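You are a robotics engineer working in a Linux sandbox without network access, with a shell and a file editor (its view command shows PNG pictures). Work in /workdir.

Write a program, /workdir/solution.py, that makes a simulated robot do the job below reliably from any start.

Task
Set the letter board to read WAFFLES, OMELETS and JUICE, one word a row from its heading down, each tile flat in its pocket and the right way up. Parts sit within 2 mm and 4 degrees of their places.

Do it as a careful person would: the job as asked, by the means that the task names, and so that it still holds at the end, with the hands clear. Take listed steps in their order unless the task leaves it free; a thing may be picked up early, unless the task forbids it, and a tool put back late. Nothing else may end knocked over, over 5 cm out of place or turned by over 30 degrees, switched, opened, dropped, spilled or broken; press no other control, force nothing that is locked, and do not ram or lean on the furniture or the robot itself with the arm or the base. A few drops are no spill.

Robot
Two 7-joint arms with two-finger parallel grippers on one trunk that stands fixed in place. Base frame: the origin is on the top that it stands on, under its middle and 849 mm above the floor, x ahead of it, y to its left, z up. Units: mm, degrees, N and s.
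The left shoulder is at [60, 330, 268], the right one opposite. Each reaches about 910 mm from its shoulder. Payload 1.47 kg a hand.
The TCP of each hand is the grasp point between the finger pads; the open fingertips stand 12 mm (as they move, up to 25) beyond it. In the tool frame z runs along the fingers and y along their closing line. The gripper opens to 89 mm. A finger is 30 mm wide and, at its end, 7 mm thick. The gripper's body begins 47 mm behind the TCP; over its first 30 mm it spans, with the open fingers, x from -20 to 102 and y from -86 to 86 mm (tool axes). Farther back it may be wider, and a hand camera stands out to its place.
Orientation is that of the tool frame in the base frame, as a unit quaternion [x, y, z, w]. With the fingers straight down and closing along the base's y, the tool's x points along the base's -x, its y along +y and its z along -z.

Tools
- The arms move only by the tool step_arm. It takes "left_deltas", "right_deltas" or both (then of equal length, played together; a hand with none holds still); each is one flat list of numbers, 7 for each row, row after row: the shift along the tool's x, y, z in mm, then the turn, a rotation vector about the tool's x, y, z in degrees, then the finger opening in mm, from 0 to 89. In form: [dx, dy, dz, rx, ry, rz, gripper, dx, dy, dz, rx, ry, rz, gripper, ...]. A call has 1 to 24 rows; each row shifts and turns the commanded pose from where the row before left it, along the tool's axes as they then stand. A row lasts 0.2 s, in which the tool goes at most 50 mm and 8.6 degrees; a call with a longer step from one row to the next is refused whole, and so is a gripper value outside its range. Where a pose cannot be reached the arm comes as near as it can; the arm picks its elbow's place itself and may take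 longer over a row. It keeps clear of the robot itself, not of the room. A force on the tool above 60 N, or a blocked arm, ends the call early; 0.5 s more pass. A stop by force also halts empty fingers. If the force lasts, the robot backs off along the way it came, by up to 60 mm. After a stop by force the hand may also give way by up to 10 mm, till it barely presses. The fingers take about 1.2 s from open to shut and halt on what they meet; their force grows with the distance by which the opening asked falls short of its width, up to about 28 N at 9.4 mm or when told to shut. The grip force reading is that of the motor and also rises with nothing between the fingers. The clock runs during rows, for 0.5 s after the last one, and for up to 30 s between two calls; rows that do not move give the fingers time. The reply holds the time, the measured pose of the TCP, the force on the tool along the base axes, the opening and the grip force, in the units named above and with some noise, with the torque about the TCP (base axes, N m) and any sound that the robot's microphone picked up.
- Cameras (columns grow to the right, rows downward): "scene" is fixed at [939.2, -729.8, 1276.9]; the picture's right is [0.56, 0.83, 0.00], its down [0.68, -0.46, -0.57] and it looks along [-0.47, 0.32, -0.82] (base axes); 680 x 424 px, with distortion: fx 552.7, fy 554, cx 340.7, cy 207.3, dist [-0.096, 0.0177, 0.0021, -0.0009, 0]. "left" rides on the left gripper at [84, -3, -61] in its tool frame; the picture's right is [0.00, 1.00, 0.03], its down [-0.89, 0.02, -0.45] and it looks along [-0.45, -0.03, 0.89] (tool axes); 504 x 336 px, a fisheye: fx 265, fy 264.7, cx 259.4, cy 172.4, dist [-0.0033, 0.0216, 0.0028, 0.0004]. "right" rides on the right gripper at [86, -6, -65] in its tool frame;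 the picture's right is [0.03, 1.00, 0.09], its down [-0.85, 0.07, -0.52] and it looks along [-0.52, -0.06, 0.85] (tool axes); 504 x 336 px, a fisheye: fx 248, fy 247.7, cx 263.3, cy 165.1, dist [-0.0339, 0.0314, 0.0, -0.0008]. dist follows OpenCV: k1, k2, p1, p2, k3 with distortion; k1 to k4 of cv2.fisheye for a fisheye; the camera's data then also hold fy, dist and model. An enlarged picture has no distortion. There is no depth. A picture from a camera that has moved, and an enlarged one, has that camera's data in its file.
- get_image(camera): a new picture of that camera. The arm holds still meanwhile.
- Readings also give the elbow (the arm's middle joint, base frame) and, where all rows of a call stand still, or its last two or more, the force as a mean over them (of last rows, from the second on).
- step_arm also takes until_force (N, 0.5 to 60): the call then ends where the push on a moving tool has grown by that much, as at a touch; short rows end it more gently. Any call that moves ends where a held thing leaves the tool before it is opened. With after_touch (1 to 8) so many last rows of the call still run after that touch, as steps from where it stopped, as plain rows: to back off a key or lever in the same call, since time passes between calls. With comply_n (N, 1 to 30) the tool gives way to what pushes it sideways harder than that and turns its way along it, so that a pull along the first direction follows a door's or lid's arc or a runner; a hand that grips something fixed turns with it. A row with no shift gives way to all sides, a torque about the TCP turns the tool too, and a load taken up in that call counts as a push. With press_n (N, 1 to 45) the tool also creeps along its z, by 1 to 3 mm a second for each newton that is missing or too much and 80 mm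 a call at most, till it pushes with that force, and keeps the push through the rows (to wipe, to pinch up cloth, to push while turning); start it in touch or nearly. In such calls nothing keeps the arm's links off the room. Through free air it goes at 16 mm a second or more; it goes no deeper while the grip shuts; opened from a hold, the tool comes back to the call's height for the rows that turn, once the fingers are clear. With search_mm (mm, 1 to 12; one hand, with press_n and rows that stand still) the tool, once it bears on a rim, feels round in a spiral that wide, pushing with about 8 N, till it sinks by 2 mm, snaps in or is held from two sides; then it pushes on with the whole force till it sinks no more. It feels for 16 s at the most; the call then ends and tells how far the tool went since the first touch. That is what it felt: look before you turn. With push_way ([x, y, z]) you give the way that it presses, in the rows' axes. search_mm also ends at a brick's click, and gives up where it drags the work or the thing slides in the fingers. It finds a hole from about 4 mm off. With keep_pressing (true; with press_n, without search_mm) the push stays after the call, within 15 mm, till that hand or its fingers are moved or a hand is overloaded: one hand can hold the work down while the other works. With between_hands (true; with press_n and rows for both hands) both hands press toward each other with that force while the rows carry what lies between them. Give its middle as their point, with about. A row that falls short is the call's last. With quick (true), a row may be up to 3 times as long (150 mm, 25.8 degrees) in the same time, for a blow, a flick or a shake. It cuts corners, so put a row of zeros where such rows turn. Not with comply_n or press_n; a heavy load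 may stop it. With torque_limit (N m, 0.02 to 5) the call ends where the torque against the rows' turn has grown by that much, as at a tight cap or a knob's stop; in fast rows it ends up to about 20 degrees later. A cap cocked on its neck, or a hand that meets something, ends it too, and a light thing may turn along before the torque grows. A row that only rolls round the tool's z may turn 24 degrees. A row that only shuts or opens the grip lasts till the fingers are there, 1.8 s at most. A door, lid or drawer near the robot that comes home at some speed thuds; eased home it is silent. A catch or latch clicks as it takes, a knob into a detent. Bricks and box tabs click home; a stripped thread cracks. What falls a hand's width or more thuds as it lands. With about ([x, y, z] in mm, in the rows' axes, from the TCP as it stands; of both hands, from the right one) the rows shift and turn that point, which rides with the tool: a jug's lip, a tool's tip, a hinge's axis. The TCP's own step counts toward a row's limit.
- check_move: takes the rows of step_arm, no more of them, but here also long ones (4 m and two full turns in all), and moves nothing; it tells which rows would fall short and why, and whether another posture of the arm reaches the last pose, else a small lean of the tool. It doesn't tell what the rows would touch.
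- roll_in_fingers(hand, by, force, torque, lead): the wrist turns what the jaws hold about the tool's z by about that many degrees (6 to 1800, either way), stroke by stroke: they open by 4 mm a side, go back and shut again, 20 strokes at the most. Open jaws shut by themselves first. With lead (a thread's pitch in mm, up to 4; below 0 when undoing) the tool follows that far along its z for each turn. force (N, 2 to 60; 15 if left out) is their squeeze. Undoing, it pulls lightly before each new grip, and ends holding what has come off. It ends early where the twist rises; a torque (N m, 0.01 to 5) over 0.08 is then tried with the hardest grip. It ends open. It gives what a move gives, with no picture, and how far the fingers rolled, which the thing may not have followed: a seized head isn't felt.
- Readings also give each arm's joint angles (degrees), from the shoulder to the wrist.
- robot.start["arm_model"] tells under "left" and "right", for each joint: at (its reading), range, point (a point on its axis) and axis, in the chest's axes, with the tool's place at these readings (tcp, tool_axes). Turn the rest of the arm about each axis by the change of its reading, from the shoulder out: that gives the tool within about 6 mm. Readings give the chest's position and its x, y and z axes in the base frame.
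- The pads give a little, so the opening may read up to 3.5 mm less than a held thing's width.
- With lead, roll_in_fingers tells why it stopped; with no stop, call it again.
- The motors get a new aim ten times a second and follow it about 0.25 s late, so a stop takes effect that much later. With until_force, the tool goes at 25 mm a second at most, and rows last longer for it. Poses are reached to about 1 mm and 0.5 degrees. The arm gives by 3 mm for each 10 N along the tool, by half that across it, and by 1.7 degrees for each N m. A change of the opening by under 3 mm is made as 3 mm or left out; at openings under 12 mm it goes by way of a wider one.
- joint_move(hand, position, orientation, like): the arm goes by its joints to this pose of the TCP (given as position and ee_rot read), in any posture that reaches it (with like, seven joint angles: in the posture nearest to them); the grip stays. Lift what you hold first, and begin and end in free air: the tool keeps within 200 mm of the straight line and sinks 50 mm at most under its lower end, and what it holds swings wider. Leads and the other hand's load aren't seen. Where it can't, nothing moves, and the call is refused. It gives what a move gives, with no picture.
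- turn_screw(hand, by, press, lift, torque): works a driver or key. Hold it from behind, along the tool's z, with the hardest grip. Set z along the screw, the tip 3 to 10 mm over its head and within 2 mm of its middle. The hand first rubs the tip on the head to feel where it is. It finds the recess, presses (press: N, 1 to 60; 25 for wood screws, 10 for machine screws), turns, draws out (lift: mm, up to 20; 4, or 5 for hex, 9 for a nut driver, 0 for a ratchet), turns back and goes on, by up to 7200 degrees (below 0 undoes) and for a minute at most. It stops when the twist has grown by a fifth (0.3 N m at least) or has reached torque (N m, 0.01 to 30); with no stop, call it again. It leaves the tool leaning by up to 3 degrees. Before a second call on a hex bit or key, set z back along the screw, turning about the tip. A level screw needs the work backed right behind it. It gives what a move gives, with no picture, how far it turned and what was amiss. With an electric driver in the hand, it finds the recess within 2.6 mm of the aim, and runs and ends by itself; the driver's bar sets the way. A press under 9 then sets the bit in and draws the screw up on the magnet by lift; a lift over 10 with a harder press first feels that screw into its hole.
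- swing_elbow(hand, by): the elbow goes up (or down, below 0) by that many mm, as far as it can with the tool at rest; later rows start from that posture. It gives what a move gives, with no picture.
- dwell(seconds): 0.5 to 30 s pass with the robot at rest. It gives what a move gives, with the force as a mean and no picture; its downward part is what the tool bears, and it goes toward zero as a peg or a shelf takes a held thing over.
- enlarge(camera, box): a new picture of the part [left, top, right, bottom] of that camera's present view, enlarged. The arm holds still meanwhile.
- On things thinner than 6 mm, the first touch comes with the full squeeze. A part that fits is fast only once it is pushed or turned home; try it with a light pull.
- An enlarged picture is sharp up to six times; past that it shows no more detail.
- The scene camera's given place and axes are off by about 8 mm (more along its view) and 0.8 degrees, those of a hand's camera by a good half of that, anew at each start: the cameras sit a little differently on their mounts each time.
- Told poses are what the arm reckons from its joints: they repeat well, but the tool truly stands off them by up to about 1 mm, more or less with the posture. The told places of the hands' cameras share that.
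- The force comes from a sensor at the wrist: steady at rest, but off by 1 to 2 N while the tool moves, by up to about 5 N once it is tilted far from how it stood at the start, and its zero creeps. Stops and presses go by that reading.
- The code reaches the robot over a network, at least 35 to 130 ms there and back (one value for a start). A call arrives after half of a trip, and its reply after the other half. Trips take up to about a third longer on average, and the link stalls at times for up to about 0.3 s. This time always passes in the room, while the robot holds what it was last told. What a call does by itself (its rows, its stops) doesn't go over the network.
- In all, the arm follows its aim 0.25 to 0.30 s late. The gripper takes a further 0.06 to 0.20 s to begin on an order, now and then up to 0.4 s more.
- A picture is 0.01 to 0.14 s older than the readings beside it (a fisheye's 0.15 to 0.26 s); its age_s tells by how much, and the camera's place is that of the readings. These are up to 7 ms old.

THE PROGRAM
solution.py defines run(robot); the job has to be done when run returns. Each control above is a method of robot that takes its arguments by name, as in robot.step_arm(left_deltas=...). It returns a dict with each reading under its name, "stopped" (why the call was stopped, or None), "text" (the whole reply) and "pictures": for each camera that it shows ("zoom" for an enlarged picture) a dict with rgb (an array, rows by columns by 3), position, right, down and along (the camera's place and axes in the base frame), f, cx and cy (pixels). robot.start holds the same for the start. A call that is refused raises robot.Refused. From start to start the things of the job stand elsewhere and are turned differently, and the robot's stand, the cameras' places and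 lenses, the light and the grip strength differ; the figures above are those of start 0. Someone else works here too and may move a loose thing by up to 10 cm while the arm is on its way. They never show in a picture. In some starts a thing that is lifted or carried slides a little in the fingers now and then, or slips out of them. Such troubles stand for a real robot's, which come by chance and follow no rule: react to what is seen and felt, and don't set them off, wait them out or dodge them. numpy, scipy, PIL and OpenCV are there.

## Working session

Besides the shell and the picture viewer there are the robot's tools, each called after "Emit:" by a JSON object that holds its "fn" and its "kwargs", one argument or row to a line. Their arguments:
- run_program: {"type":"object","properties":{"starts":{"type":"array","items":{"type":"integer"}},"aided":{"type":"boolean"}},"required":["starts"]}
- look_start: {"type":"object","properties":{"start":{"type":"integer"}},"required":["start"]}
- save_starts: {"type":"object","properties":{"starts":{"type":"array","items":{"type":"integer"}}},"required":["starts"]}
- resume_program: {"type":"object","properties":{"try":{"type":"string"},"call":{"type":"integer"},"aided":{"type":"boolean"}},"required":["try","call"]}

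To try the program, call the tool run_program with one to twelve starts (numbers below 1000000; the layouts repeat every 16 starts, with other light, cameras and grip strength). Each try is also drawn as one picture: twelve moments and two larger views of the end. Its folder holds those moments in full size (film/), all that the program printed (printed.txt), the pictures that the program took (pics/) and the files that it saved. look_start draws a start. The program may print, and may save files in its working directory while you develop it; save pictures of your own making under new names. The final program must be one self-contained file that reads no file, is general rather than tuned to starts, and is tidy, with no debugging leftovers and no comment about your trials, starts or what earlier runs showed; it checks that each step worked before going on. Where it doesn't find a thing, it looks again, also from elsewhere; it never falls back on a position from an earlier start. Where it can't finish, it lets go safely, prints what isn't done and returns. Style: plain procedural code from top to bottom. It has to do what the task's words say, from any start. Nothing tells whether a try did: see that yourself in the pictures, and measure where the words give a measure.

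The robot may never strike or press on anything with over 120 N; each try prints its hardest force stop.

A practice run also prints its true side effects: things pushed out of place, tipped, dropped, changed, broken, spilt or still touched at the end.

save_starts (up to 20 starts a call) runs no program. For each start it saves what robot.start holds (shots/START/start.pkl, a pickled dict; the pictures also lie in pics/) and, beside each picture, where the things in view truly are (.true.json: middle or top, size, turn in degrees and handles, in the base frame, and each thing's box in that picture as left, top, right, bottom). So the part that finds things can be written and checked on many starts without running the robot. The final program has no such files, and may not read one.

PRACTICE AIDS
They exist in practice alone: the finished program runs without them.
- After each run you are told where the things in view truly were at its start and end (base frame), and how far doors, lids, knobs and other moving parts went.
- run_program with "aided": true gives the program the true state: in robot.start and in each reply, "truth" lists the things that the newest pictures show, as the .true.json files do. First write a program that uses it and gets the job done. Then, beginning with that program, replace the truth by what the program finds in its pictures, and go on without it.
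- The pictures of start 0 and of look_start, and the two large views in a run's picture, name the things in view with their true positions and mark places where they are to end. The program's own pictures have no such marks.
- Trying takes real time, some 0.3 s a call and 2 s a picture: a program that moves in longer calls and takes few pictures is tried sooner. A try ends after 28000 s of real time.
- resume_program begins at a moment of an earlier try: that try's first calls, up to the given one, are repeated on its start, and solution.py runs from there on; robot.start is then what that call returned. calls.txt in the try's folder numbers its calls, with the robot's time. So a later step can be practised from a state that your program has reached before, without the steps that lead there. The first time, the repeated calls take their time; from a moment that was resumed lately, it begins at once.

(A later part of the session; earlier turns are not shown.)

```bash
cd /workdir && cat src/05_finding.py src/06_handling.py
```

```text
# ---------------------------------------------------------------- finding things

# Stances for looking over the table, as (degrees outward, distance from the shoulder, pitch).
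OUTLOOKS = ((65, 280, 0), (25, 480, 40), (5, 400, 0), (-10, 520, 35), (-35, 500, 35), (-50, 280, 0))
# Stances for calibrating a camera, as (shift along the rows, height over the board, twist).
CALIBRATION = ((0, 260, 0), (-50, 200, -120), (40, 110, -100), (0, 90, 0), (-40, 110, 100), (50, 200, 120))


def distance_to(hand, place):
    return length(np.asarray(place)[..., :2] - job.shoulder[hand][:2])


def board_hand():
    return min(job.calibrated or SIDE, key=lambda hand: distance_to(hand, job.board[:3, 3]))


def overhead(hand, place, height):
    """An upright stance over a place, or as near to that as the arm is at ease."""
    nearest, farthest = (np.interp(height, [100, HIGH], limits) for limits in ([195, 280], [690, 560]))
    return polar_stance(hand, SIDE[hand] * bearing(hand, place), np.clip(distance_to(hand, place), nearest, farthest), height)


def outlooks(near=None):
    """Takes a hand to one stance for looking over the table after another, and yields that hand.

    When something is sought near a place, the looks begin there and come from new angles each time.
    """
    stances = [(hand, polar_stance(hand, outward, radius, HIGH, pitch)) for hand in SIDE for outward, radius, pitch in OUTLOOKS]
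    if near is not None:
        stances.sort(key=lambda pair: (pair[0] != job.hand, length(pair[1][:2] - near[:2])))
        stances = [(job.hand, overhead(job.hand, near, height)) for height in (190, HIGH)] + stances
        stances = [(hand, stance + job.chance.uniform(-1, 1, 6) * [20, 20, 0, 30, 0, 0]) for hand, stance in stances]
    for hand, stance in stances:
        take_turn(hand)
        if travel(hand, stance, NARROW):
            yield hand


def sight_board(hand, around, span=0):
    """Measures the board round a frame from where the hand is, and tells whether it is still about there."""
    boxes = [tile_box(tile.pose, 2) for tile in job.tiles]
    if job.load:
        boxes.append(tile_box(measured(hand) @ job.load.pose, 2))
    size = 2.2 * (measured(hand)[2, 3] - job.board[2, 3] + 55)
    fit = fit_board(close_up(hand, corners_of(around, (size, size))), job.board, job.scale, span, [3, 3, 2, 0.3, 0.3, 1], boxes)
    if fit.share > 0.55:
        job.board = flat_frame(fit.pose[:3, 3], yaw_of(fit.pose))
    return fit.share > 0.55


def seek_board():
    """Finds roughly where the board has gone."""
    for hand in outlooks(job.board[:3, 3]):
        fit = spot_board(snapshot(hand), job.board[2, 3], job.scale)
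        if fit:
            turn = wrap(yaw_of(fit.pose) - yaw_of(job.board))
            if len(job.seated) > len(POCKETS) / 2:      # too few pockets show to tell the way round
                turn = wrap(2 * turn) / 2
            job.board = flat_frame((*fit.pose[:2, 3], job.board[2, 3]), yaw_of(job.board) + turn)
            return


def find_board():
    """Measures the board from above, after seeking it if it has been moved."""
    for _ in range(4):
        hand = board_hand()
        take_turn(hand)
        if travel(hand, overhead(hand, job.board[:3, 3], 190), NARROW) and sight_board(hand, job.board, span=14):
            job.board_moved = False
            return
        seek_board()
    raise RuntimeError("the board is no longer to be seen")


def feel(hand, place, yaw):
    """The height of the surface at a place, by a light touch of the fingertips from above, or None."""
    heading = bearing(hand, place)
    stance = np.array([*place, heading + wrap(2 * (yaw - heading)) / 2, 0, 0])
    if move(hand, raised(stance, 70), raised(stance, 45), opening=NARROW):
        return None
    touched = move(hand, raised(stance, 8), stride=2, until_force=4)
    height = measured(hand)[2, 3] - finger_reach(NARROW)
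    move(hand, raised(stance, 100), rests=2)
    return height if touched else None


def calibrate(hand):
    """Finds the camera's mount and the board's frame and scale, by several looks and a touch. Tells if it could."""
    take_turn(hand)
    middle, height, fits = overhead(hand, job.board[:3, 3], HIGH), job.board[2, 3], []
    if not travel(hand, middle, NARROW):
        return False
    for along, above, twist in CALIBRATION:
        move(hand, at_height(middle, height + above) + [*job.board[:2, 0] * along, 0, twist, 0, 0], rests=3)
        box = np.tile(job.lens[hand].rgb.shape[1::-1], 2) * [0.26, 0.03, 0.74, 0.75]
        fit = fit_board(enlarged(hand, box), job.board, job.scale, 18, [10, 10, 15, 1, 1, 3])
        if fit.share > 0.5:
            fits.append(fit)
            if solve_mount(hand, fits, height, 10) > 3:
                return False
        elif not fits:
            return False
    if len(fits) < len(CALIBRATION) - 1:
        return False
    height = feel(hand, job.board[:3, 3], yaw_of(job.board) + 45)
    return height is not None and sight_board(hand, job.board) and solve_mount(hand, fits, height, 0.1) < 3


def calibrate_hands():
    for hand in sorted(SIDE, key=lambda hand: -distance_to(hand, job.board[:3, 3])):
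        for _ in range(3):
            if distance_to(hand, job.board[:3, 3]) > 690:
                break
            before = job.mount[hand], job.board, job.scale
            if calibrate(hand):
                job.calibrated.append(hand)
                break
            job.mount[hand], job.board, job.scale = before
            seek_board()
    if not job.calibrated:
        raise RuntimeError("the board could not be measured")


def measure_thickness():
    """Touches the table near the board: the panel's height over it tells how thick the tiles are."""
    hand = board_hand()
    take_turn(hand)
    spots = free_spots(ground_relief())
    for spot in spots[np.abs(distance_to(hand, spots) - 430) < 170][:60:12]:
        if travel(hand, overhead(hand, spot, 90), NARROW):
            height = feel(hand, spot, bearing(hand, spot))
            if height is not None and 9.5 < (job.board[2, 3] - height) / PANEL_HEIGHT < 19.5:
                job.table, job.thick = height, (job.board[2, 3] - height) / PANEL_HEIGHT
                return
    raise RuntimeError("the table's height could not be felt")


def sits_in(tile, index):
    """Whether a closely seen tile is the right one for a pocket and lies flat and upright in it."""
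    offset = np.linalg.inv(pocket_frame(index, job.board)) @ tile.pose
    turn = wrap(2 * yaw_of(offset)) / 2 if tile.letter in REVERSIBLE else yaw_of(offset)
    return (tile.letter == POCKETS[index][0] and length(offset[:2, 3]) < 3 and abs(turn) < 4
            and offset[2, 3] < 0.55 * POCKET_DEPTH * job.thick and tilt_of(offset) < 2.5)


def forget(tiles):
    job.tiles = [tile for tile in job.tiles if all(tile is not other for other in tiles)]


def notice(view, height):
    """Takes the tiles that a picture shows into the records. Returns the pockets that it shows to be rightly filled."""
    filled = set()
    for tile in read_tiles(view, height):
        def apart(pose):
            return length(on_level(view, project(view, tile.pose[:3, 3]), pose[2, 3]) - pose[:3, 3])

        close = tile.zoom > CLOSE_ZOOM and tile.match > 0.93
        tile.trust = 2 if close else tile.match + 0.1 * (view.camera in job.calibrated)
        index = min(range(len(POCKETS)), key=lambda index: apart(pocket_frame(index, job.board)))
        earlier = [other for other in job.tiles if apart(other.pose) < 24 * job.scale]
        if close and sits_in(tile, index):
            filled.add(index)
            forget(earlier)
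        elif index in job.seated and apart(pocket_frame(index, job.board)) < 8 and (
                tile.letter == POCKETS[index][0] or tile.match < 0.95):
            continue
        elif all(tile.trust >= other.trust for other in earlier):
            if tilt_of(tile.pose) < 4 or not close:
                tile.pose = flat_frame(tile.pose[:3, 3], yaw_of(tile.pose))
            forget(earlier)
            job.tiles.append(tile)
    job.seated |= filled
    return filled


def open_pockets(letter):
    return [index for index, pocket in enumerate(POCKETS) if pocket[0] == letter and index not in job.seated]


def missing_letters():
    """The letters that are still wanted more often than they are known to lie about."""
    return "".join(letter * (len(open_pockets(letter)) - sum(tile.letter == letter for tile in job.tiles)) for letter in INK)


def seek_tiles():
    """Looks for the missing tiles, first where one was last missed."""
    for hand in outlooks(job.missed_at):
        for view in sweep(hand):
            for height in (job.table + job.thick, job.board[2, 3] + job.thick):
                notice(view, height)
        if not missing_letters():
            return


def look_at(hand, tile):
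    """Renews a tile's record from a close look. Returns the new record, or None if the tile isn't loose there."""
    forget([tile])
    place = job.missed_at = tile.pose[:3, 3]
    view = close_up(hand, corners_of(tile.pose, (95, 95)))
    for change in (0, 1, -1, 2):
        notice(view, place[2] + change * job.thick)
        found = [other for other in job.tiles if other.letter == tile.letter and length(other.pose[:2, 3] - place[:2]) < 27]
        if found:
            return found[-1]
    return None


def inspect(hand, index, size):
    """Looks closely at a pocket, which stays on record as filled only if it is seen to be."""
    job.seated.discard(index)
    pocket = pocket_frame(index, job.board)
    job.missed_at = pocket[:3, 3]
    filled = notice(close_up(hand, corners_of(pocket, (size, size))), pocket[2, 3])
    job.board_moved |= index not in filled
    return filled


def check_board():
    """Looks over the finished board again, and tells whether every tile still sits rightly."""
    find_board()
    hand, unchecked = board_hand(), set(job.seated)
    while unchecked:
        index = min(unchecked, key=lambda index: length(np.subtract(POCKETS[index][1:], (0, -16))))
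        if travel(hand, overhead(hand, pocket_frame(index, job.board)[:3, 3], job.board[2, 3] + 85), NARROW):
            unchecked -= inspect(hand, index, 130)
        unchecked.discard(index)
    return len(job.seated) == len(POCKETS)


def survey():
    """Looks over the table, calibrates the hands' cameras on the board, and records the tiles and what is in the way."""
    for attempt in range(3):
        wide, zoomed = [], []
        for hand in outlooks(job.missed_at if attempt else None):
            wide.append(snapshot(hand))
            zoomed += sweep(hand)
        fits = [fit for fit in (spot_board(view, job.board[2, 3]) for view in wide) if fit]
        if fits:
            break
    else:
        raise RuntimeError("the board is not to be seen")
    first = max(fits, key=lambda fit: fit.share * zoom_at(fit.view, fit.pose[:3, 3]))
    job.board, job.scale = first.pose, first.scale
    job.thick *= job.scale
    calibrate_hands()
    job.table = job.board[2, 3] - PANEL_HEIGHT * job.thick
    for view in zoomed:
        notice(view, job.table + job.thick)
    map_table(wide, (spot_board(first.view, job.board[2, 3], job.scale) or first).pose)
    measure_thickness()


# ---------------------------------------------------------------- choosing a grip

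REGRIP_COST = 130     # of putting a tile down to take it anew, in the units of the other costs


def list_grips():
    """All ways to hold a tile, in its frame: by its ends, sides or corners, leaning, off centre, deep or shallow."""
    width, height = TILE * job.scale
    slant = np.degrees(np.arctan2(width, height))
    across = np.hypot(width, height)
    # Heading, width between the fingers, length of the gripped sides and cost of each way to close on a tile.
    ways = ((0, height, width, 0), (90, width, height, 40), (slant, across, 8, 90), (-slant, across, 8, 90))
    shallow, deep = (1 - POCKET_DEPTH) * job.thick, job.thick - 2
    grips = []
    for (heading, span, side, cost), half_turn, pitch, shift, depth, play in itertools.product(
            ways, (0, 180), (0, 15, -15, 30, -30, 45, 58), (0, 4, -4, 8, -8, 12, -12, 16, -16), (shallow, deep), (13, 6)):
        turn, reach = tool_turns((0, 0, 0, heading + half_turn, pitch, 0)), finger_reach(span)
        pad = lattice(np.arange(-15, 16), [0], reach - np.arange(20)) @ turn.T
        contact = turn @ (-15 * np.clip(pitch / 40, -1, 1), 0, reach)
        place = carried(flat_frame((0, 0, 0), heading), (shift, 0, -depth)) - (*contact[:2], pad[:, 2].min())
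        area = np.sum(((pad + place)[:, 2] < 0) & (length((pad + place)[:, :2]) < side / 2))
        if area > 35 and (depth == deep or side > 10 and abs(pitch) <= 30 and area > 70):
            tool = frame(turn, place)
            grips.append(SimpleNamespace(
                tool=tool, width=span, opening=span + play, seats=depth == shallow,
                points=carried(tool, hand_points(span + play, reach)).astype(np.float32),
                cost=cost + 1.2 * abs(pitch) + 1.5 * abs(shift) + 2500 / area + 3 * (13 - play)))
    return sorted(grips, key=lambda grip: grip.cost)


def rate_grips(tile, grips):
    """Plans for taking a tile with either hand and any of the grips, each with its cost and, if it fits, a pocket."""
    ground = ground_relief(without=tile)
    tools, points = np.array([grip.tool for grip in grips]), np.array([grip.points for grip in grips])
    seats = np.array([grip.seats for grip in grips])
    taking = np.array([grip.cost for grip in grips]) + hindrance(carried(tile.pose, points), ground)
    for setback in job.setbacks:
        offsets = np.linalg.inv(setback) @ tile.pose @ tools
        alike = np.trace(offsets[:, :3, :3], axis1=1, axis2=2) > 2.85
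        taking += (length(offsets[:, :3, 3]) < 45) * (40 + 70 * alike)
    underside = lattice(*(np.linspace(-0.5, 0.5, 4) * side for side in TILE * job.scale), [0.3 * job.thick])
    pockets = {index: pocket_frame(index, job.board) for index in open_pockets(tile.letter)}
    placing = {index: hindrance(carried(pocket, points[seats]), ground)
               + 1000 * (depth_in(ground, carried(pocket, underside * [1, 1, -1])).max() > 0)
               for index, pocket in pockets.items()}
    plans = []
    for hand in SIDE:
        stances = stance_of(hand, tile.pose @ tools)
        onward = np.full((1 + len(pockets), len(grips)), np.inf)
        onward[0] = REGRIP_COST + 150 * (hand not in job.calibrated)
        if hand in job.calibrated:
            for row, index in enumerate(pockets, 1):
                onward[row, seats] = placing[index] + 3 * strain(hand, stance_of(hand, pockets[index] @ tools[seats]))
        way = stances - job.aim[hand]
        costs = taking + strain(hand, stances) + onward.min(axis=0) + 0.04 * (length(way[:, :3]) + length(way[:, 3:]))
        plans += [SimpleNamespace(hand=hand, grip=grip, stance=stance, cost=cost, pocket=[None, *pockets][choice])
                  for grip, stance, cost, choice in zip(grips, stances, costs, onward.argmin(axis=0))]
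    return plans


def next_tile(tiles):
    """The tile to deal with first: one that lies on something else, or else the one that is easiest to take."""
    def urgency(tile):
        ease = min(plan.cost for plan in rate_grips(tile, job.grips[:60]))
        return ease - 30 * max(tile.pose[2, 3] - job.table - job.thick - 4, 0)

    return min(tiles, key=urgency)


def backed_off(stance):
    """The stance from which the hand looks at a tile and goes down to it."""
    return raised(stance, 40) - 15 * np.append(tool_turns(stance)[:, 2], [0, 0, 0])


def approach(tile, all_the_way):
    """Brings a hand over a tile, for the best grip that the arm can get to, or over. Returns that plan, or None."""
    plans = rate_grips(tile, job.grips)
    for _ in range(70):
        plan = min(plans, key=lambda plan: plan.cost)
        hand, opening = plan.hand, plan.grip.opening
        take_turn(hand)
        for route in routes(hand, backed_off(plan.stance), opening)[::3]:
            if can_follow(hand, route + [plan.stance] * all_the_way, opening):
                if not follow(hand, route, opening):
                    return plan
                break
        for other in plans:
            other.cost += 20 * (other.hand == hand and length((other.stance - plan.stance)[3:]) < 1)
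        plan.cost = np.inf
    job.setbacks.append(tile.pose)
    return None


# ---------------------------------------------------------------- taking and placing a tile

def holding():
    """Whether the fingers still hold their tile. A lost one will be sought where the hand is."""
    if job.load and job.reading[job.load.hand + "_gripper_width"] < job.load.width - 6:
        job.missed_at, job.load = measured(job.load.hand)[:3, 3], None
    return job.load is not None


def pick_up(tile):
    """Looks at a tile closely, grips it and lifts it. Returns the plan that was followed, or None."""
    first = approach(tile, all_the_way=False)
    tile = first and look_at(first.hand, tile)
    plan = tile and approach(tile, all_the_way=True)
    if not plan:
        return None
    hand, grip = plan.hand, plan.grip
    if hand != first.hand or length(plan.stance - first.stance) > 20:
        again = look_at(hand, tile)
        if not again or length(again.pose[:2, 3] - tile.pose[:2, 3]) > 2.5:
            job.setbacks.append(tool_frame(first.stance))
            return None
    if move(hand, plan.stance, stride=4, until_force=6):
        move(hand, raised(job.aim[hand], 1.5))
    deep_enough = stance_now(hand)[2] < plan.stance[2] + 4.5
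    if not deep_enough or abs(set_fingers(hand, grip.width - 10) - grip.width) > 4:
        job.setbacks.append(tool_frame(plan.stance))
        set_fingers(hand, grip.opening)
        move(hand, backed_off(plan.stance), stride=15)
        return None
    forget([tile])
    job.load = SimpleNamespace(hand=hand, letter=tile.letter, pose=np.linalg.inv(grip.tool), width=grip.width,
                               opening=grip.opening)
    move(hand, raised(plan.stance, 12), backed_off(plan.stance), stride=12, rests=0)
    return plan if holding() else None


def measure_load(hand):
    """Sees how the tile sits in the fingers, and tells whether that is still near enough to how it was taken."""
    expected = measured(hand) @ job.load.pose
    view = close_up(hand, corners_of(expected, (60, 60)))
    for tile in read_tiles(view, expected[2, 3]):
        if tile.letter in REVERSIBLE and abs(wrap(yaw_of(tile.pose) - yaw_of(expected))) > 90:
            tile = fit_tile(view, brightness(view), tile.letter, tile.pose @ flat_frame((0, 0, 0), 180), CLOSE_SPREAD)
        offset = np.linalg.inv(expected) @ tile.pose
        if tile.letter == job.load.letter and length(offset[:3, 3]) < 12 and max(tilt_of(offset), abs(yaw_of(offset))) < 12:
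            job.load.pose = job.load.pose @ offset
            return True
    return False


def line_up(hand, target):
    """Brings the held tile exactly to a frame. Each move ends a little off, so the hand comes anew till it is right."""
    stance = stance_near(hand, target @ np.linalg.inv(job.load.pose))
    underside = frame(place=(0, 0, -job.thick))
    for attempt in range(12):
        aside = job.chance.choice([-1, 1], 6) * [2, 2, 0, 1, 0, 0]
        if move(hand, at_height(stance, job.aim[hand][2]) + aside) or move(hand, stance, stride=8):
            return False
        miss = corners_of(measured(hand) @ job.load.pose @ underside, TILE) - corners_of(target @ underside, TILE)
        if np.abs(miss @ target[:3, :2]).max() < 0.3 + 0.02 * attempt:
            break
    return True


def let_go(hand):
    set_fingers(hand, job.load.opening)
    job.load = None
    move(hand, raised(job.aim[hand], 12), backed_off(job.aim[hand]), stride=15, rests=2)


def seat_tile(hand, index):
    """Lowers the held tile into its pocket and lets go. Where it lands on the rim, it is measured and tried anew."""
    depth = POCKET_DEPTH * job.thick
    for shift in ((0, 0), (0, 0), (0.6, 0), (-0.6, 0), (0, 0.6), (0, -0.6), (0.6, 0.6), (-0.6, -0.6), (0.6, -0.6), (-0.6, 0.6)):
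        # The tile waits a little short of the pocket, so that the camera sees both.
        hover = raised(stance_of(hand, pocket_frame(index, job.board) @ np.linalg.inv(job.load.pose)), job.thick + HEADROOM + 1)
        hover[:3] -= 20 * flat_frame((0, 0, 0), hover[3])[:3, 0]
        if not (travel(hand, hover) and holding() and measure_load(hand)):
            return
        if not sight_board(hand, pocket_frame(index, job.board)):
            job.board_moved = True
            return
        pocket = pocket_frame(index, job.board)
        if not (line_up(hand, pocket @ frame(place=(*shift, job.thick - depth + 2))) and holding()):
            return
        seat_height = (pocket @ np.linalg.inv(job.load.pose))[2, 3]
        move(hand, at_height(job.aim[hand], seat_height - 3), stride=1.5, until_force=4)
        if not holding():
            return
        if stance_now(hand)[2] < seat_height + 0.55 * depth:
            let_go(hand)
            inspect(hand, index, 90)
            return
        move(hand, at_height(job.aim[hand], hover[2]), stride=10)


def put_down(hand):
    """Lays the held tile on a bare spot where it is easy to take, or else on what is beneath it."""
    ground, now, to_tool = ground_relief(), job.aim[hand], np.linalg.inv(job.load.pose)
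    yaw = yaw_of(measured(hand) @ job.load.pose)
    poses = np.array([flat_frame(spot + (0, 0, job.thick), yaw + turn)
                      for spot in free_spots(ground)[:500] for turn in range(20, 360, 40)]).reshape(-1, 4, 4)
    if len(poses):
        stances = stance_of(hand, poses @ to_tool)
        costs = (hindrance(points_at(raised(stances, 3), hand_points(job.load.opening, finger_reach(0))), ground)
                 + strain(hand, stances) + 0.1 * (length((stances - now)[:, :3]) + length((stances - now)[:, 3:]))
                 + np.maximum(np.abs(distance_to(board_hand(), poses[:, :3, 3]) - 430) - 180, 0))
        for choice in np.argsort(costs)[:100:10]:
            if not holding() or travel(hand, backed_off(stances[choice])):
                break
    if holding():
        over_table = (measured(hand) @ job.load.pose)[2, 3] - job.thick - job.table
        move(hand, raised(job.aim[hand], -over_table - 3), stride=3, until_force=4)
    if holding():
        pose = measured(hand) @ job.load.pose
        job.tiles.append(SimpleNamespace(letter=job.load.letter, pose=flat_frame(pose[:3, 3], yaw_of(pose)), trust=0))
        let_go(hand)
```

```bash
cd /workdir && cat src/07_job.py dev/debug.py; head -c 1500 src/01_glyphs.py
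```

```text
# ---------------------------------------------------------------- the job

def begin(robot):
    job.robot, job.reading, job.chance = robot, dict(robot.start), np.random.default_rng(0)
    job.shoulder = {hand: np.add(robot.start["chest position"], robot.start["arm_model"][hand]["point"][0])
                    for hand in SIDE}
    job.aim = {hand: stance_now(hand) for hand in SIDE}
    job.opening = {hand: 89.0 for hand in SIDE}
    job.lens = {hand: as_view(hand, robot.start["pictures"][hand]) for hand in SIDE}
    job.bracket = {hand: np.linalg.inv(measured(hand)) @ job.lens[hand].told for hand in SIDE}
    job.mount = {hand: np.eye(4) for hand in SIDE}
    job.hand, job.calibrated, job.load = "left", [], None
    job.tiles, job.seated, job.setbacks = [], set(), []
    # Until the survey has measured them: a board of the usual size somewhere ahead, and tall things everywhere.
    job.scale, job.thick, job.table = 1.0, 14.0, -5.0
    job.board, job.board_moved = frame(place=(400, 0, job.table + PANEL_HEIGHT * job.thick)), False
    job.missed_at = job.board[:3, 3]
    job.obstacles, job.spots = flat_relief(TALLEST, 4.0), np.zeros((0, 3))


def set_tiles():
    """Does whatever is most needed next, till the board is finished and checked or nothing helps."""
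    job.grips, sought, fruitless = list_grips(), "", 0
    for _ in range(6 * len(POCKETS)):
        if job.board_moved:
            find_board()
        wanted = [tile for tile in job.tiles if open_pockets(tile.letter)]
        if len(job.seated) == len(POCKETS):
            job.tiles = []
            if check_board():
                return
        elif len(missing_letters()) > len(sought) or not wanted:
            seek_tiles()
            sought = missing_letters()
            fruitless += bool(sought)
            if fruitless > 4:
                raise RuntimeError(f"no tile is to be seen for {sought}")
        else:
            job.tiles = wanted
            plan = pick_up(next_tile(wanted))
            if plan and plan.pocket is not None:
                seat_tile(plan.hand, plan.pocket)
            if holding():
                put_down(job.load.hand)
    raise RuntimeError("too many tries failed")


def run(robot):
    begin(robot)
    try:
        for hand in SIDE:
            rise(hand)
        for hand in sorted(SIDE, key=lambda hand: -SIDE[hand] * job.aim[hand][1]):
            park(hand)
        survey()
        set_tiles()
        print("The board reads", ", ".join(WORDS))
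    except (RuntimeError, robot.Refused) as trouble:
        empty = " ".join(letter for index, (letter, _, _) in enumerate(POCKETS) if index not in job.seated)
        print(f"Not finished, as {trouble}. Letters not set: {empty}")
    if holding():
        put_down(job.load.hand)
    park(job.hand)


# ======== development logging
import pickle,time,traceback
np.set_printoptions(suppress=True,linewidth=220,precision=2)
_T0=time.time(); _LOG=[]; _N={'check':0,'nope':0}
def _p(*a): print(f"[{job.reading['time']:.0f}s/{time.time()-_T0:.0f}]",*a,flush=True)
def _d(D): return np.r_[D[:3,3],Rotation.from_matrix(D[:3,:3]).as_rotvec(degrees=True)]
def _wrap(name,after,before=None):
    f=globals()[name]
    def g(*a,**k):
        c=before(*a,**k) if before else None
        r=f(*a,**k); after(r,c,*a,**k); return r
    globals()[name]=g
def _cf(r,c,*a): _N['check']+=1; _N['nope']+=not r
_wrap('can_follow',_cf)
def _mv(r,c,hand,*st,**k):
    if r and not ('until_force' in k and 'as was asked' in r): _p('MOVE STOP',hand,r[:150],'goal',st[-1],'now',stance_now(hand),job.reading[hand+'_joint angles'],job.reading[hand+'_gripper_width'])
    if k.get('stride')==1.5: _p('  insert dz',round(stance_now(hand)[2]-st[-1][2]-3,2),'drift',(stance_now(hand)-c)[[0,1,3]],'RIM' if stance_now(hand)[2]-st[-1][2]-3>.55*POCKET_DEPTH*job.thick else '',_d(np.linalg.inv(_N['target'])@measured(hand)@job.load.pose))
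    if k.get('stride')==4 and r: _p('  PICK TOUCH',stance_now(hand)-st[-1],job.reading[hand+'_ft_force'])
    _N['moves']=_N.get('moves',0)+1
_wrap('move',_mv,lambda hand,*a,**k:stance_now(hand))
_wrap('travel',lambda r,c,hand,goal,*a:r or _p('TRAVEL FAIL',hand,goal,job.aim[hand]))
_wrap('follow',lambda r,c,hand,route,op:(max(s[2] for s in route)>max(c[2],route[-1][2])+15) and _p('  lifted',hand,np.array([s[2] for s in route]).round(),'LOAD' if job.load else ''),lambda hand,*a:job.aim[hand])
_wrap('solve_mount',lambda r,c,hand,fits,h,d:_p(' mount',hand,len(fits),round(fits[-1].share,2),round(r,2),_d(job.mount[hand]),_d(job.board),round(job.scale,4)))
_wrap('calibrate',lambda r,c,hand:r or _p('CALIBRATION FAIL',hand))
_wrap('feel',lambda r,c,hand,p,y:_p(' feel',hand,p,r))
_wrap('seek_board',lambda r,c:_p('SEEK BOARD',_d(job.board)))
_wrap('find_board',lambda r,c:_p('find board',_d(job.board)))
_wrap('seek_tiles',lambda r,c:_p('SEEK TILES',c,'->',missing_letters(),[(t.letter,_d(t.pose).round()) for t in job.tiles if t.letter in c]),lambda:missing_letters())
def _fb(r,c,*a): _N['fit']=r
_wrap('fit_board',_fb)
_wrap('sight_board',lambda r,c,*a,**k:_p('  board' if r else '  BOARD LOST',round(_N['fit'].share,2),len(getattr(_N['fit'],'points',[])),_d(np.linalg.inv(c)@_N['fit'].pose)),lambda *a,**k:job.board)
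def _sv(r,c):
    _p('survey',len(job.tiles),'missing',missing_letters(),'thick',round(job.thick,2),'table',round(job.table,2),'spots',len(job.spots),job.calibrated)
    _LOG.append(('survey',{k:v for k,v in vars(job).items() if k in('board','scale','thick','table','mount','bracket','tiles','obstacles','spots','calibrated','shoulder')})); _LOG[-1]=pickle.loads(pickle.dumps(_LOG[-1]))
_wrap('survey',_sv)
_wrap('map_table',lambda r,c,views,board:_LOG.append(('wide',views,board)))
def _ap(r,c,tile,all_the_way):
    if not r: _p('APPROACH FAIL',tile.letter,_d(tile.pose))
    elif all_the_way or _N['nope']>c: _p('take' if all_the_way else ' over',tile.letter,_d(tile.pose).round(1),r.hand,'grip',stance_of(r.hand,r.grip.tool).round(),round(r.grip.width),round(r.grip.opening),'pocket',r.pocket,'cost',round(r.cost),'nope',_N['nope']-c,np.round(job.reading[r.hand+'_joint angles']))
_wrap('approach',_ap,lambda *a,**k:_N['nope'])
def _la(r,c,hand,tile):
    if not r: _p('TILE NOT THERE',tile.letter,_d(tile.pose))
    else: _LOG.append(('look',hand,r,measured(hand),_N['view']))
_wrap('look_at',_la)
def _cu(r,c,*a): _N['view']=r
_wrap('close_up',_cu)
_wrap('pick_up',lambda r,c,tile:r or _p('PICK FAIL',tile.letter,job.reading[job.hand+'_gripper_width']))
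_wrap('measure_load',lambda r,c,hand:_p('  held' if r else '  HELD BAD',_d(np.linalg.inv(c)@job.load.pose),job.reading[hand+'_gripper_width']),lambda hand:job.load.pose)
def _lu(r,c,hand,target): _N['target']=target; _N['tries']=(_N['moves']-c)//2
_wrap('line_up',_lu,lambda *a:_N['moves'])
def _si(r,c,tile,index):
    if index==_N.get('index'):
        _p('  seated' if r else '  NOT SEATED',index,tile.letter,round(tile.match,3),_d(np.linalg.inv(pocket_frame(index,job.board))@tile.pose),'tries',_N.get('tries'),'side',round(wrap(job.aim[job.hand][3]-yaw_of(job.board))))
_wrap('sits_in',_si)
_wrap('inspect',lambda r,c,hand,index,size:(_N.pop('index'),index in r or _p('INSPECT FAIL',index)),lambda hand,index,size:_N.update(index=index))
_wrap('put_down',lambda r,c,hand:_p('PUT DOWN',hand,job.aim[hand]))
_wrap('holding',lambda r,c:c and not r and _p('DROPPED',c.letter,job.missed_at),lambda:job.load)
_run=run
def run(robot):
    _LOG.append(('truth',robot.start.get('truth')))
    try: _run(robot)
    except Exception: traceback.print_exc(); print('CRASH')
    _p('end',len(job.seated),_N['check'],'checks'); pickle.dump(_LOG,open('log.pkl','wb')); print(' '*2500)
# Outlines of the letters as x,y from the middle of a tile's face, in tenths of a unit, with the ink on the left.
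GLYPHS = {
    "A": "-24,114 -103,-92 -106,-95 -120,-99 -121,-110 -53,-110 -53,-100 -54,-99 -78,-95 -81,-93 -61,-37 23,-37 "
         "26,-38 46,-94 41,-96 21,-99 20,-101 21,-111 119,-111 120,-100 105,-95 102,-93 24,113 22,114 | -17,79 "
         "18,-17 16,-18 -53,-18 -54,-16 -19,78",
    "C": "-75,-83 -58,-96 -43,-103 -25,-108 -9,-111 17,-112 45,-110 75,-104 93,-98 95,-46 93,-42 80,-43 74,-79 "
         "69,-83 55,-90 34,-95 14,-95 -6,-91 -19,-85 -32,-74 -43,-55 -50,-30 -52,-4 -51,25 -45,52 -37,70 -23,84 "
         "-11,91 7,96 28,97 51,92 60,89 72,82 77,51 89,50 91,52 90,103 62,110 42,113 13,114 -15,113 -31,110 -50,103 "
         "-64,95 -80,82 -93,64 -101,45 -106,19 -107,-8 -104,-29 -98,-49 -89,-67",
    "E": "-111,115 -112,105 -111,103 -85,99 -82,97 -82,-94 -85,-96 -111,-100 -112,-101 -111,-111 92,-112 96,-52 "
         "95,-49 81,-50 72,-88 70,-91 24,-93 -27,-93 -29,-92 -28,-6 30,-5 31,-8 36,-30 50,-31 51,-29 50,38 36,38 "
         "31,15 29,13 -27,13 -29,14 -29,96 22,97 60,94 62,93 67,59 80,58 82,60 82,115",
    "F": "-101,115 -102,107 -101,103 -73,98 -72,-94 -75,-96 -99,-100 -99,-111 -95,-112 18,-112 19,-102 17,-100 "
         "-17,-96 -19,-94 -19,-17 -17,-15 35,-15 37,-17 42,-43 56,-44 57,-42 57,30 55,32 42,31 37,5 35,3 -18,4 "
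         "-19,96 -18,97 13,97 66,94 67,92 72,56 73,55 87,55 88,57 88,114 58,115",
    "I": "-56,115 -57,105 -56,104 -30,99 -28,97
```

Emit:
{"fn": "run_program", "kwargs": {
  "starts": [0,1,2,4],
  "aided": true
}}

```text
start 0: the program ran to its end; ended at 969 s after 763 calls; force stops 0; side effects: none; picture: runs/017_start0/film.png
truly, at the start (base frame, mm): letter board middle [337.0, -108.0, 0.0], turned 91.0 degrees; letter tile middle [415.0, 162.0, -2.0], turned 78.0 degrees; letter tile middle [335.0, -439.0, -2.0], turned 163.0 degrees; letter tile middle [249.0, -385.0, -2.0], turned 176.0 degrees; letter tile middle [323.0, -323.0, -2.0], turned 89.0 degrees; letter tile middle [458.0, -334.0, -2.0], turned -39.0 degrees; letter tile middle [331.0, 211.0, -2.0], turned -159.0 degrees; letter tile middle [416.0, -507.0, -2.0], turned 11.0 degrees; letter tile middle [444.0, -431.0, -2.0], turned 164.0 degrees; letter tile middle [338.0, 96.0, -2.0], turned 178.0 degrees; letter tile middle [390.0, -356.0, -2.0], turned -12.0 degrees; letter tile middle [194.0, 120.0, -2.0], turned -167.0 degrees; letter tile middle [224.0, 217.0, -2.0], turned 119.0 degrees; letter tile middle [566.0, -389.0, -2.0], turned 25.0 degrees; letter tile middle [514.0, 146.0, -2.0], turned 98.0 degrees; letter tile middle [506.0, 75.0, -2.0], turned 164.0 degrees
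truly, at the end (base frame, mm): letter board middle [337.0, -108.0, 0.0], turned 91.0 degrees; letter tile middle [296.0, -236.0, 9.0], turned 91.0 degrees; letter tile middle [295.0, -193.0, 9.0], turned 90.0 degrees; letter tile middle [295.0, -108.0, 9.0], turned 91.0 degrees; letter tile middle [295.0, -151.0, 9.0], turned 91.0 degrees; letter tile middle [294.0, -65.0, 9.0], turned 90.0 degrees; letter tile middle [353.0, -65.0, 9.0], turned 90.0 degrees; letter tile middle [352.0, 21.0, 9.0], turned 91.0 degrees; letter tile middle [355.0, -236.0, 9.0], turned 91.0 degrees; letter tile middle [354.0, -193.0, 9.0], turned 90.0 degrees; letter tile middle [293.0, -22.0, 9.0], turned 91.0 degrees; letter tile middle [353.0, -107.0, 9.0], turned 91.0 degrees; letter tile middle [354.0, -150.0, 9.0], turned 91.0 degrees; letter tile middle [352.0, -22.0, 9.0], turned 91.0 degrees; letter tile middle [293.0, 20.0, 9.0], turned 90.0 degrees; letter tile middle [412.0, -192.0, 9.0], turned 91.0 degrees

start 1: the program ran to its end; ended at 1012 s after 807 calls; force stops 0; side effects: none; picture: runs/017_start1/film.png
truly, at the start (base frame, mm): letter board middle [368.0, -51.0, 0.0], turned 99.0 degrees; letter tile middle [171.0, -261.0, -2.0], turned -127.0 degrees; letter tile middle [381.0, -392.0, -2.0], turned 170.0 degrees; letter tile middle [624.0, 151.0, -2.0], turned -120.0 degrees; letter tile middle [640.0, -343.0, -2.0], turned -75.0 degrees; letter tile middle [466.0, -263.0, -2.0], turned -74.0 degrees; letter tile middle [459.0, 313.0, -2.0], turned -76.0 degrees; letter tile middle [106.0, 238.0, -2.0], turned -104.0 degrees; letter tile middle [196.0, 200.0, -2.0], turned 23.0 degrees; letter tile middle [438.0, 459.0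, -2.0], turned 102.0 degrees; letter tile middle [363.0, -297.0, -2.0], turned 122.0 degrees; letter tile middle [546.0, -327.0, -2.0], turned -158.0 degrees; letter tile middle [254.0, 335.0, -2.0], turned -61.0 degrees; letter tile middle [609.0, -260.0, -2.0], turned 27.0 degrees; letter tile middle [163.0, -7.0, -2.0], turned -175.0 degrees; letter tile middle [472.0, 220.0, -2.0], turned 98.0 degrees
truly, at the end (base frame, mm): letter board middle [368.0, -51.0, 0.0], turned 99.0 degrees; letter tile middle [344.0, -204.0, 10.0], turned 100.0 degrees; letter tile middle [336.0, -155.0, 10.0], turned 99.0 degrees; letter tile middle [328.0, -107.0, 10.0], turned 99.0 degrees; letter tile middle [319.0, -58.0, 10.0], turned 99.0 degrees; letter tile middle [312.0, -10.0, 10.0], turned 99.0 degrees; letter tile middle [437.0, 61.0, 10.0], turned 99.0 degrees; letter tile middle [363.0, 98.0, 10.0], turned 99.0 degrees; letter tile middle [411.0, -193.0, 10.0], turned 100.0 degrees; letter tile middle [403.0, -145.0, 10.0], turned 99.0 degrees; letter tile middle [394.0, -96.0, 10.0], turned 99.0 degrees; letter tile middle [386.0, -48.0, 10.0], turned 100.0 degrees; letter tile middle [378.0, 2.0, 10.0], turned 99.0 degrees; letter tile middle [370.0, 50.0, 10.0], turned 99.0 degrees; letter tile middle [296.0, 88.0, 10.0], turned 99.0 degrees; letter tile middle [469.0, -134.0, 10.0], turned 99.0 degrees

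start 2: the program ran to its end; ended at 1101 s after 940 calls; force stops 0; side effects: none; picture: runs/017_start2/film.png
truly, at the start (base frame, mm): letter board middle [379.0, 217.0, 3.0], turned -101.0 degrees; letter tile middle [133.0, 460.0, 2.0], turned -51.0 degrees; letter tile middle [191.0, -44.0, 2.0], turned 68.0 degrees; letter tile middle [107.0, 143.0, 2.0], turned -21.0 degrees; letter tile middle [492.0, -37.0, 2.0], turned -89.0 degrees; letter tile middle [106.0, 40.0, 2.0], turned 72.0 degrees; letter tile middle [442.0, 500.0, 2.0], turned -2.0 degrees; letter tile middle [215.0, 442.0, 2.0], turned -75.0 degrees; letter tile middle [577.0, 281.0, 2.0], turned -22.0 degrees; letter tile middle [308.0, -162.0, 2.0], turned 35.0 degrees; letter tile middle [312.0, 542.0, 2.0], turned -13.0 degrees; letter tile middle [447.0, -127.0, 2.0], turned -119.0 degrees; letter tile middle [251.0, -212.0, 2.0], turned -86.0 degrees; letter tile middle [338.0, 438.0, 2.0], turned 167.0 degrees; letter tile middle [385.0, 523.0, 2.0], turned 2.0 degrees; letter tile middle [300.0, -9.0, 2.0], turned -35.0 degrees
truly, at the end (base frame, mm): letter board middle [379.0, 217.0, 3.0], turned -101.0 degrees; letter tile middle [450.0, 339.0, 12.0], turned -101.0 degrees; letter tile middle [441.0, 295.0, 12.0], turned -101.0 degrees; letter tile middle [423.0, 209.0, 12.0], turned -101.0 degrees; letter tile middle [432.0, 251.0, 12.0], turned -101.0 degrees; letter tile middle [414.0, 165.0, 12.0], turned -101.0 degrees; letter tile middle [373.0, 264.0, 12.0], turned -101.0 degrees; letter tile middle [338.0, 89.0, 12.0], turned -101.0 degrees; letter tile middle [390.0, 350.0, 12.0], turned -102.0 degrees; letter tile middle [381.0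, 307.0, 12.0], turned -101.0 degrees; letter tile middle [355.0, 177.0, 12.0], turned -101.0 degrees; letter tile middle [364.0, 220.0, 12.0], turned -101.0 degrees; letter tile middle [287.0, 146.0, 12.0], turned -101.0 degrees; letter tile middle [346.0, 133.0, 12.0], turned -101.0 degrees; letter tile middle [396.0, 78.0, 12.0], turned -101.0 degrees; letter tile middle [322.0, 319.0, 12.0], turned -101.0 degrees

start 4: the program ran to its end; ended at 984 s after 791 calls; force stops 0; side effects: none; picture: runs/017_start4/film.png
truly, at the start (base frame, mm): letter board middle [382.0, 47.0, 8.0], turned 92.0 degrees; letter tile middle [620.0, 255.0, 6.0], turned -173.0 degrees; letter tile middle [123.0, -244.0, 6.0], turned 109.0 degrees; letter tile middle [617.0, 543.0, 6.0], turned 154.0 degrees; letter tile middle [403.0, -348.0, 6.0], turned -162.0 degrees; letter tile middle [307.0, -286.0, 6.0], turned 139.0 degrees; letter tile middle [503.0, 278.0, 6.0], turned -176.0 degrees; letter tile middle [417.0, -264.0, 6.0], turned 167.0 degrees; letter tile middle [358.0, -200.0, 6.0], turned 80.0 degrees; letter tile middle [591.0, -253.0, 6.0], turned -63.0 degrees; letter tile middle [515.0, 365.0, 6.0], turned -115.0 degrees; letter tile middle [372.0, 458.0, 6.0], turned 173.0 degrees; letter tile middle [208.0, 269.0, 6.0], turned -54.0 degrees; letter tile middle [94.0, 192.0, 6.0], turned 112.0 degrees; letter tile middle [203.0, -152.0, 6.0], turned 159.0 degrees; letter tile middle [420.0, -196.0, 6.0], turned -179.0 degrees
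truly, at the end (base frame, mm): letter board middle [382.0, 47.0, 8.0], turned 92.0 degrees; letter tile middle [336.0, -106.0, 18.0], turned 92.0 degrees; letter tile middle [335.0, -55.0, 18.0], turned 91.0 degrees; letter tile middle [332.0, 46.0, 18.0], turned 91.0 degrees; letter tile middle [334.0, -4.0, 18.0], turned 92.0 degrees; letter tile middle [330.0, 96.0, 18.0], turned 92.0 degrees; letter tile middle [466.0, 151.0, 18.0], turned 92.0 degrees; letter tile middle [396.0, 199.0, 18.0], turned 92.0 degrees; letter tile middle [405.0, -104.0, 18.0], turned 92.0 degrees; letter tile middle [404.0, -53.0, 18.0], turned 91.0 degrees; letter tile middle [329.0, 146.0, 18.0], turned 92.0 degrees; letter tile middle [401.0, 47.0, 18.0], turned 92.0 degrees; letter tile middle [399.0, 98.0, 18.0], turned 92.0 degrees; letter tile middle [398.0, 148.0, 18.0], turned 91.0 degrees; letter tile middle [328.0, 196.0, 18.0], turned 92.0 degrees; letter tile middle [472.0, -52.0, 18.0], turned 92.0 degrees
```

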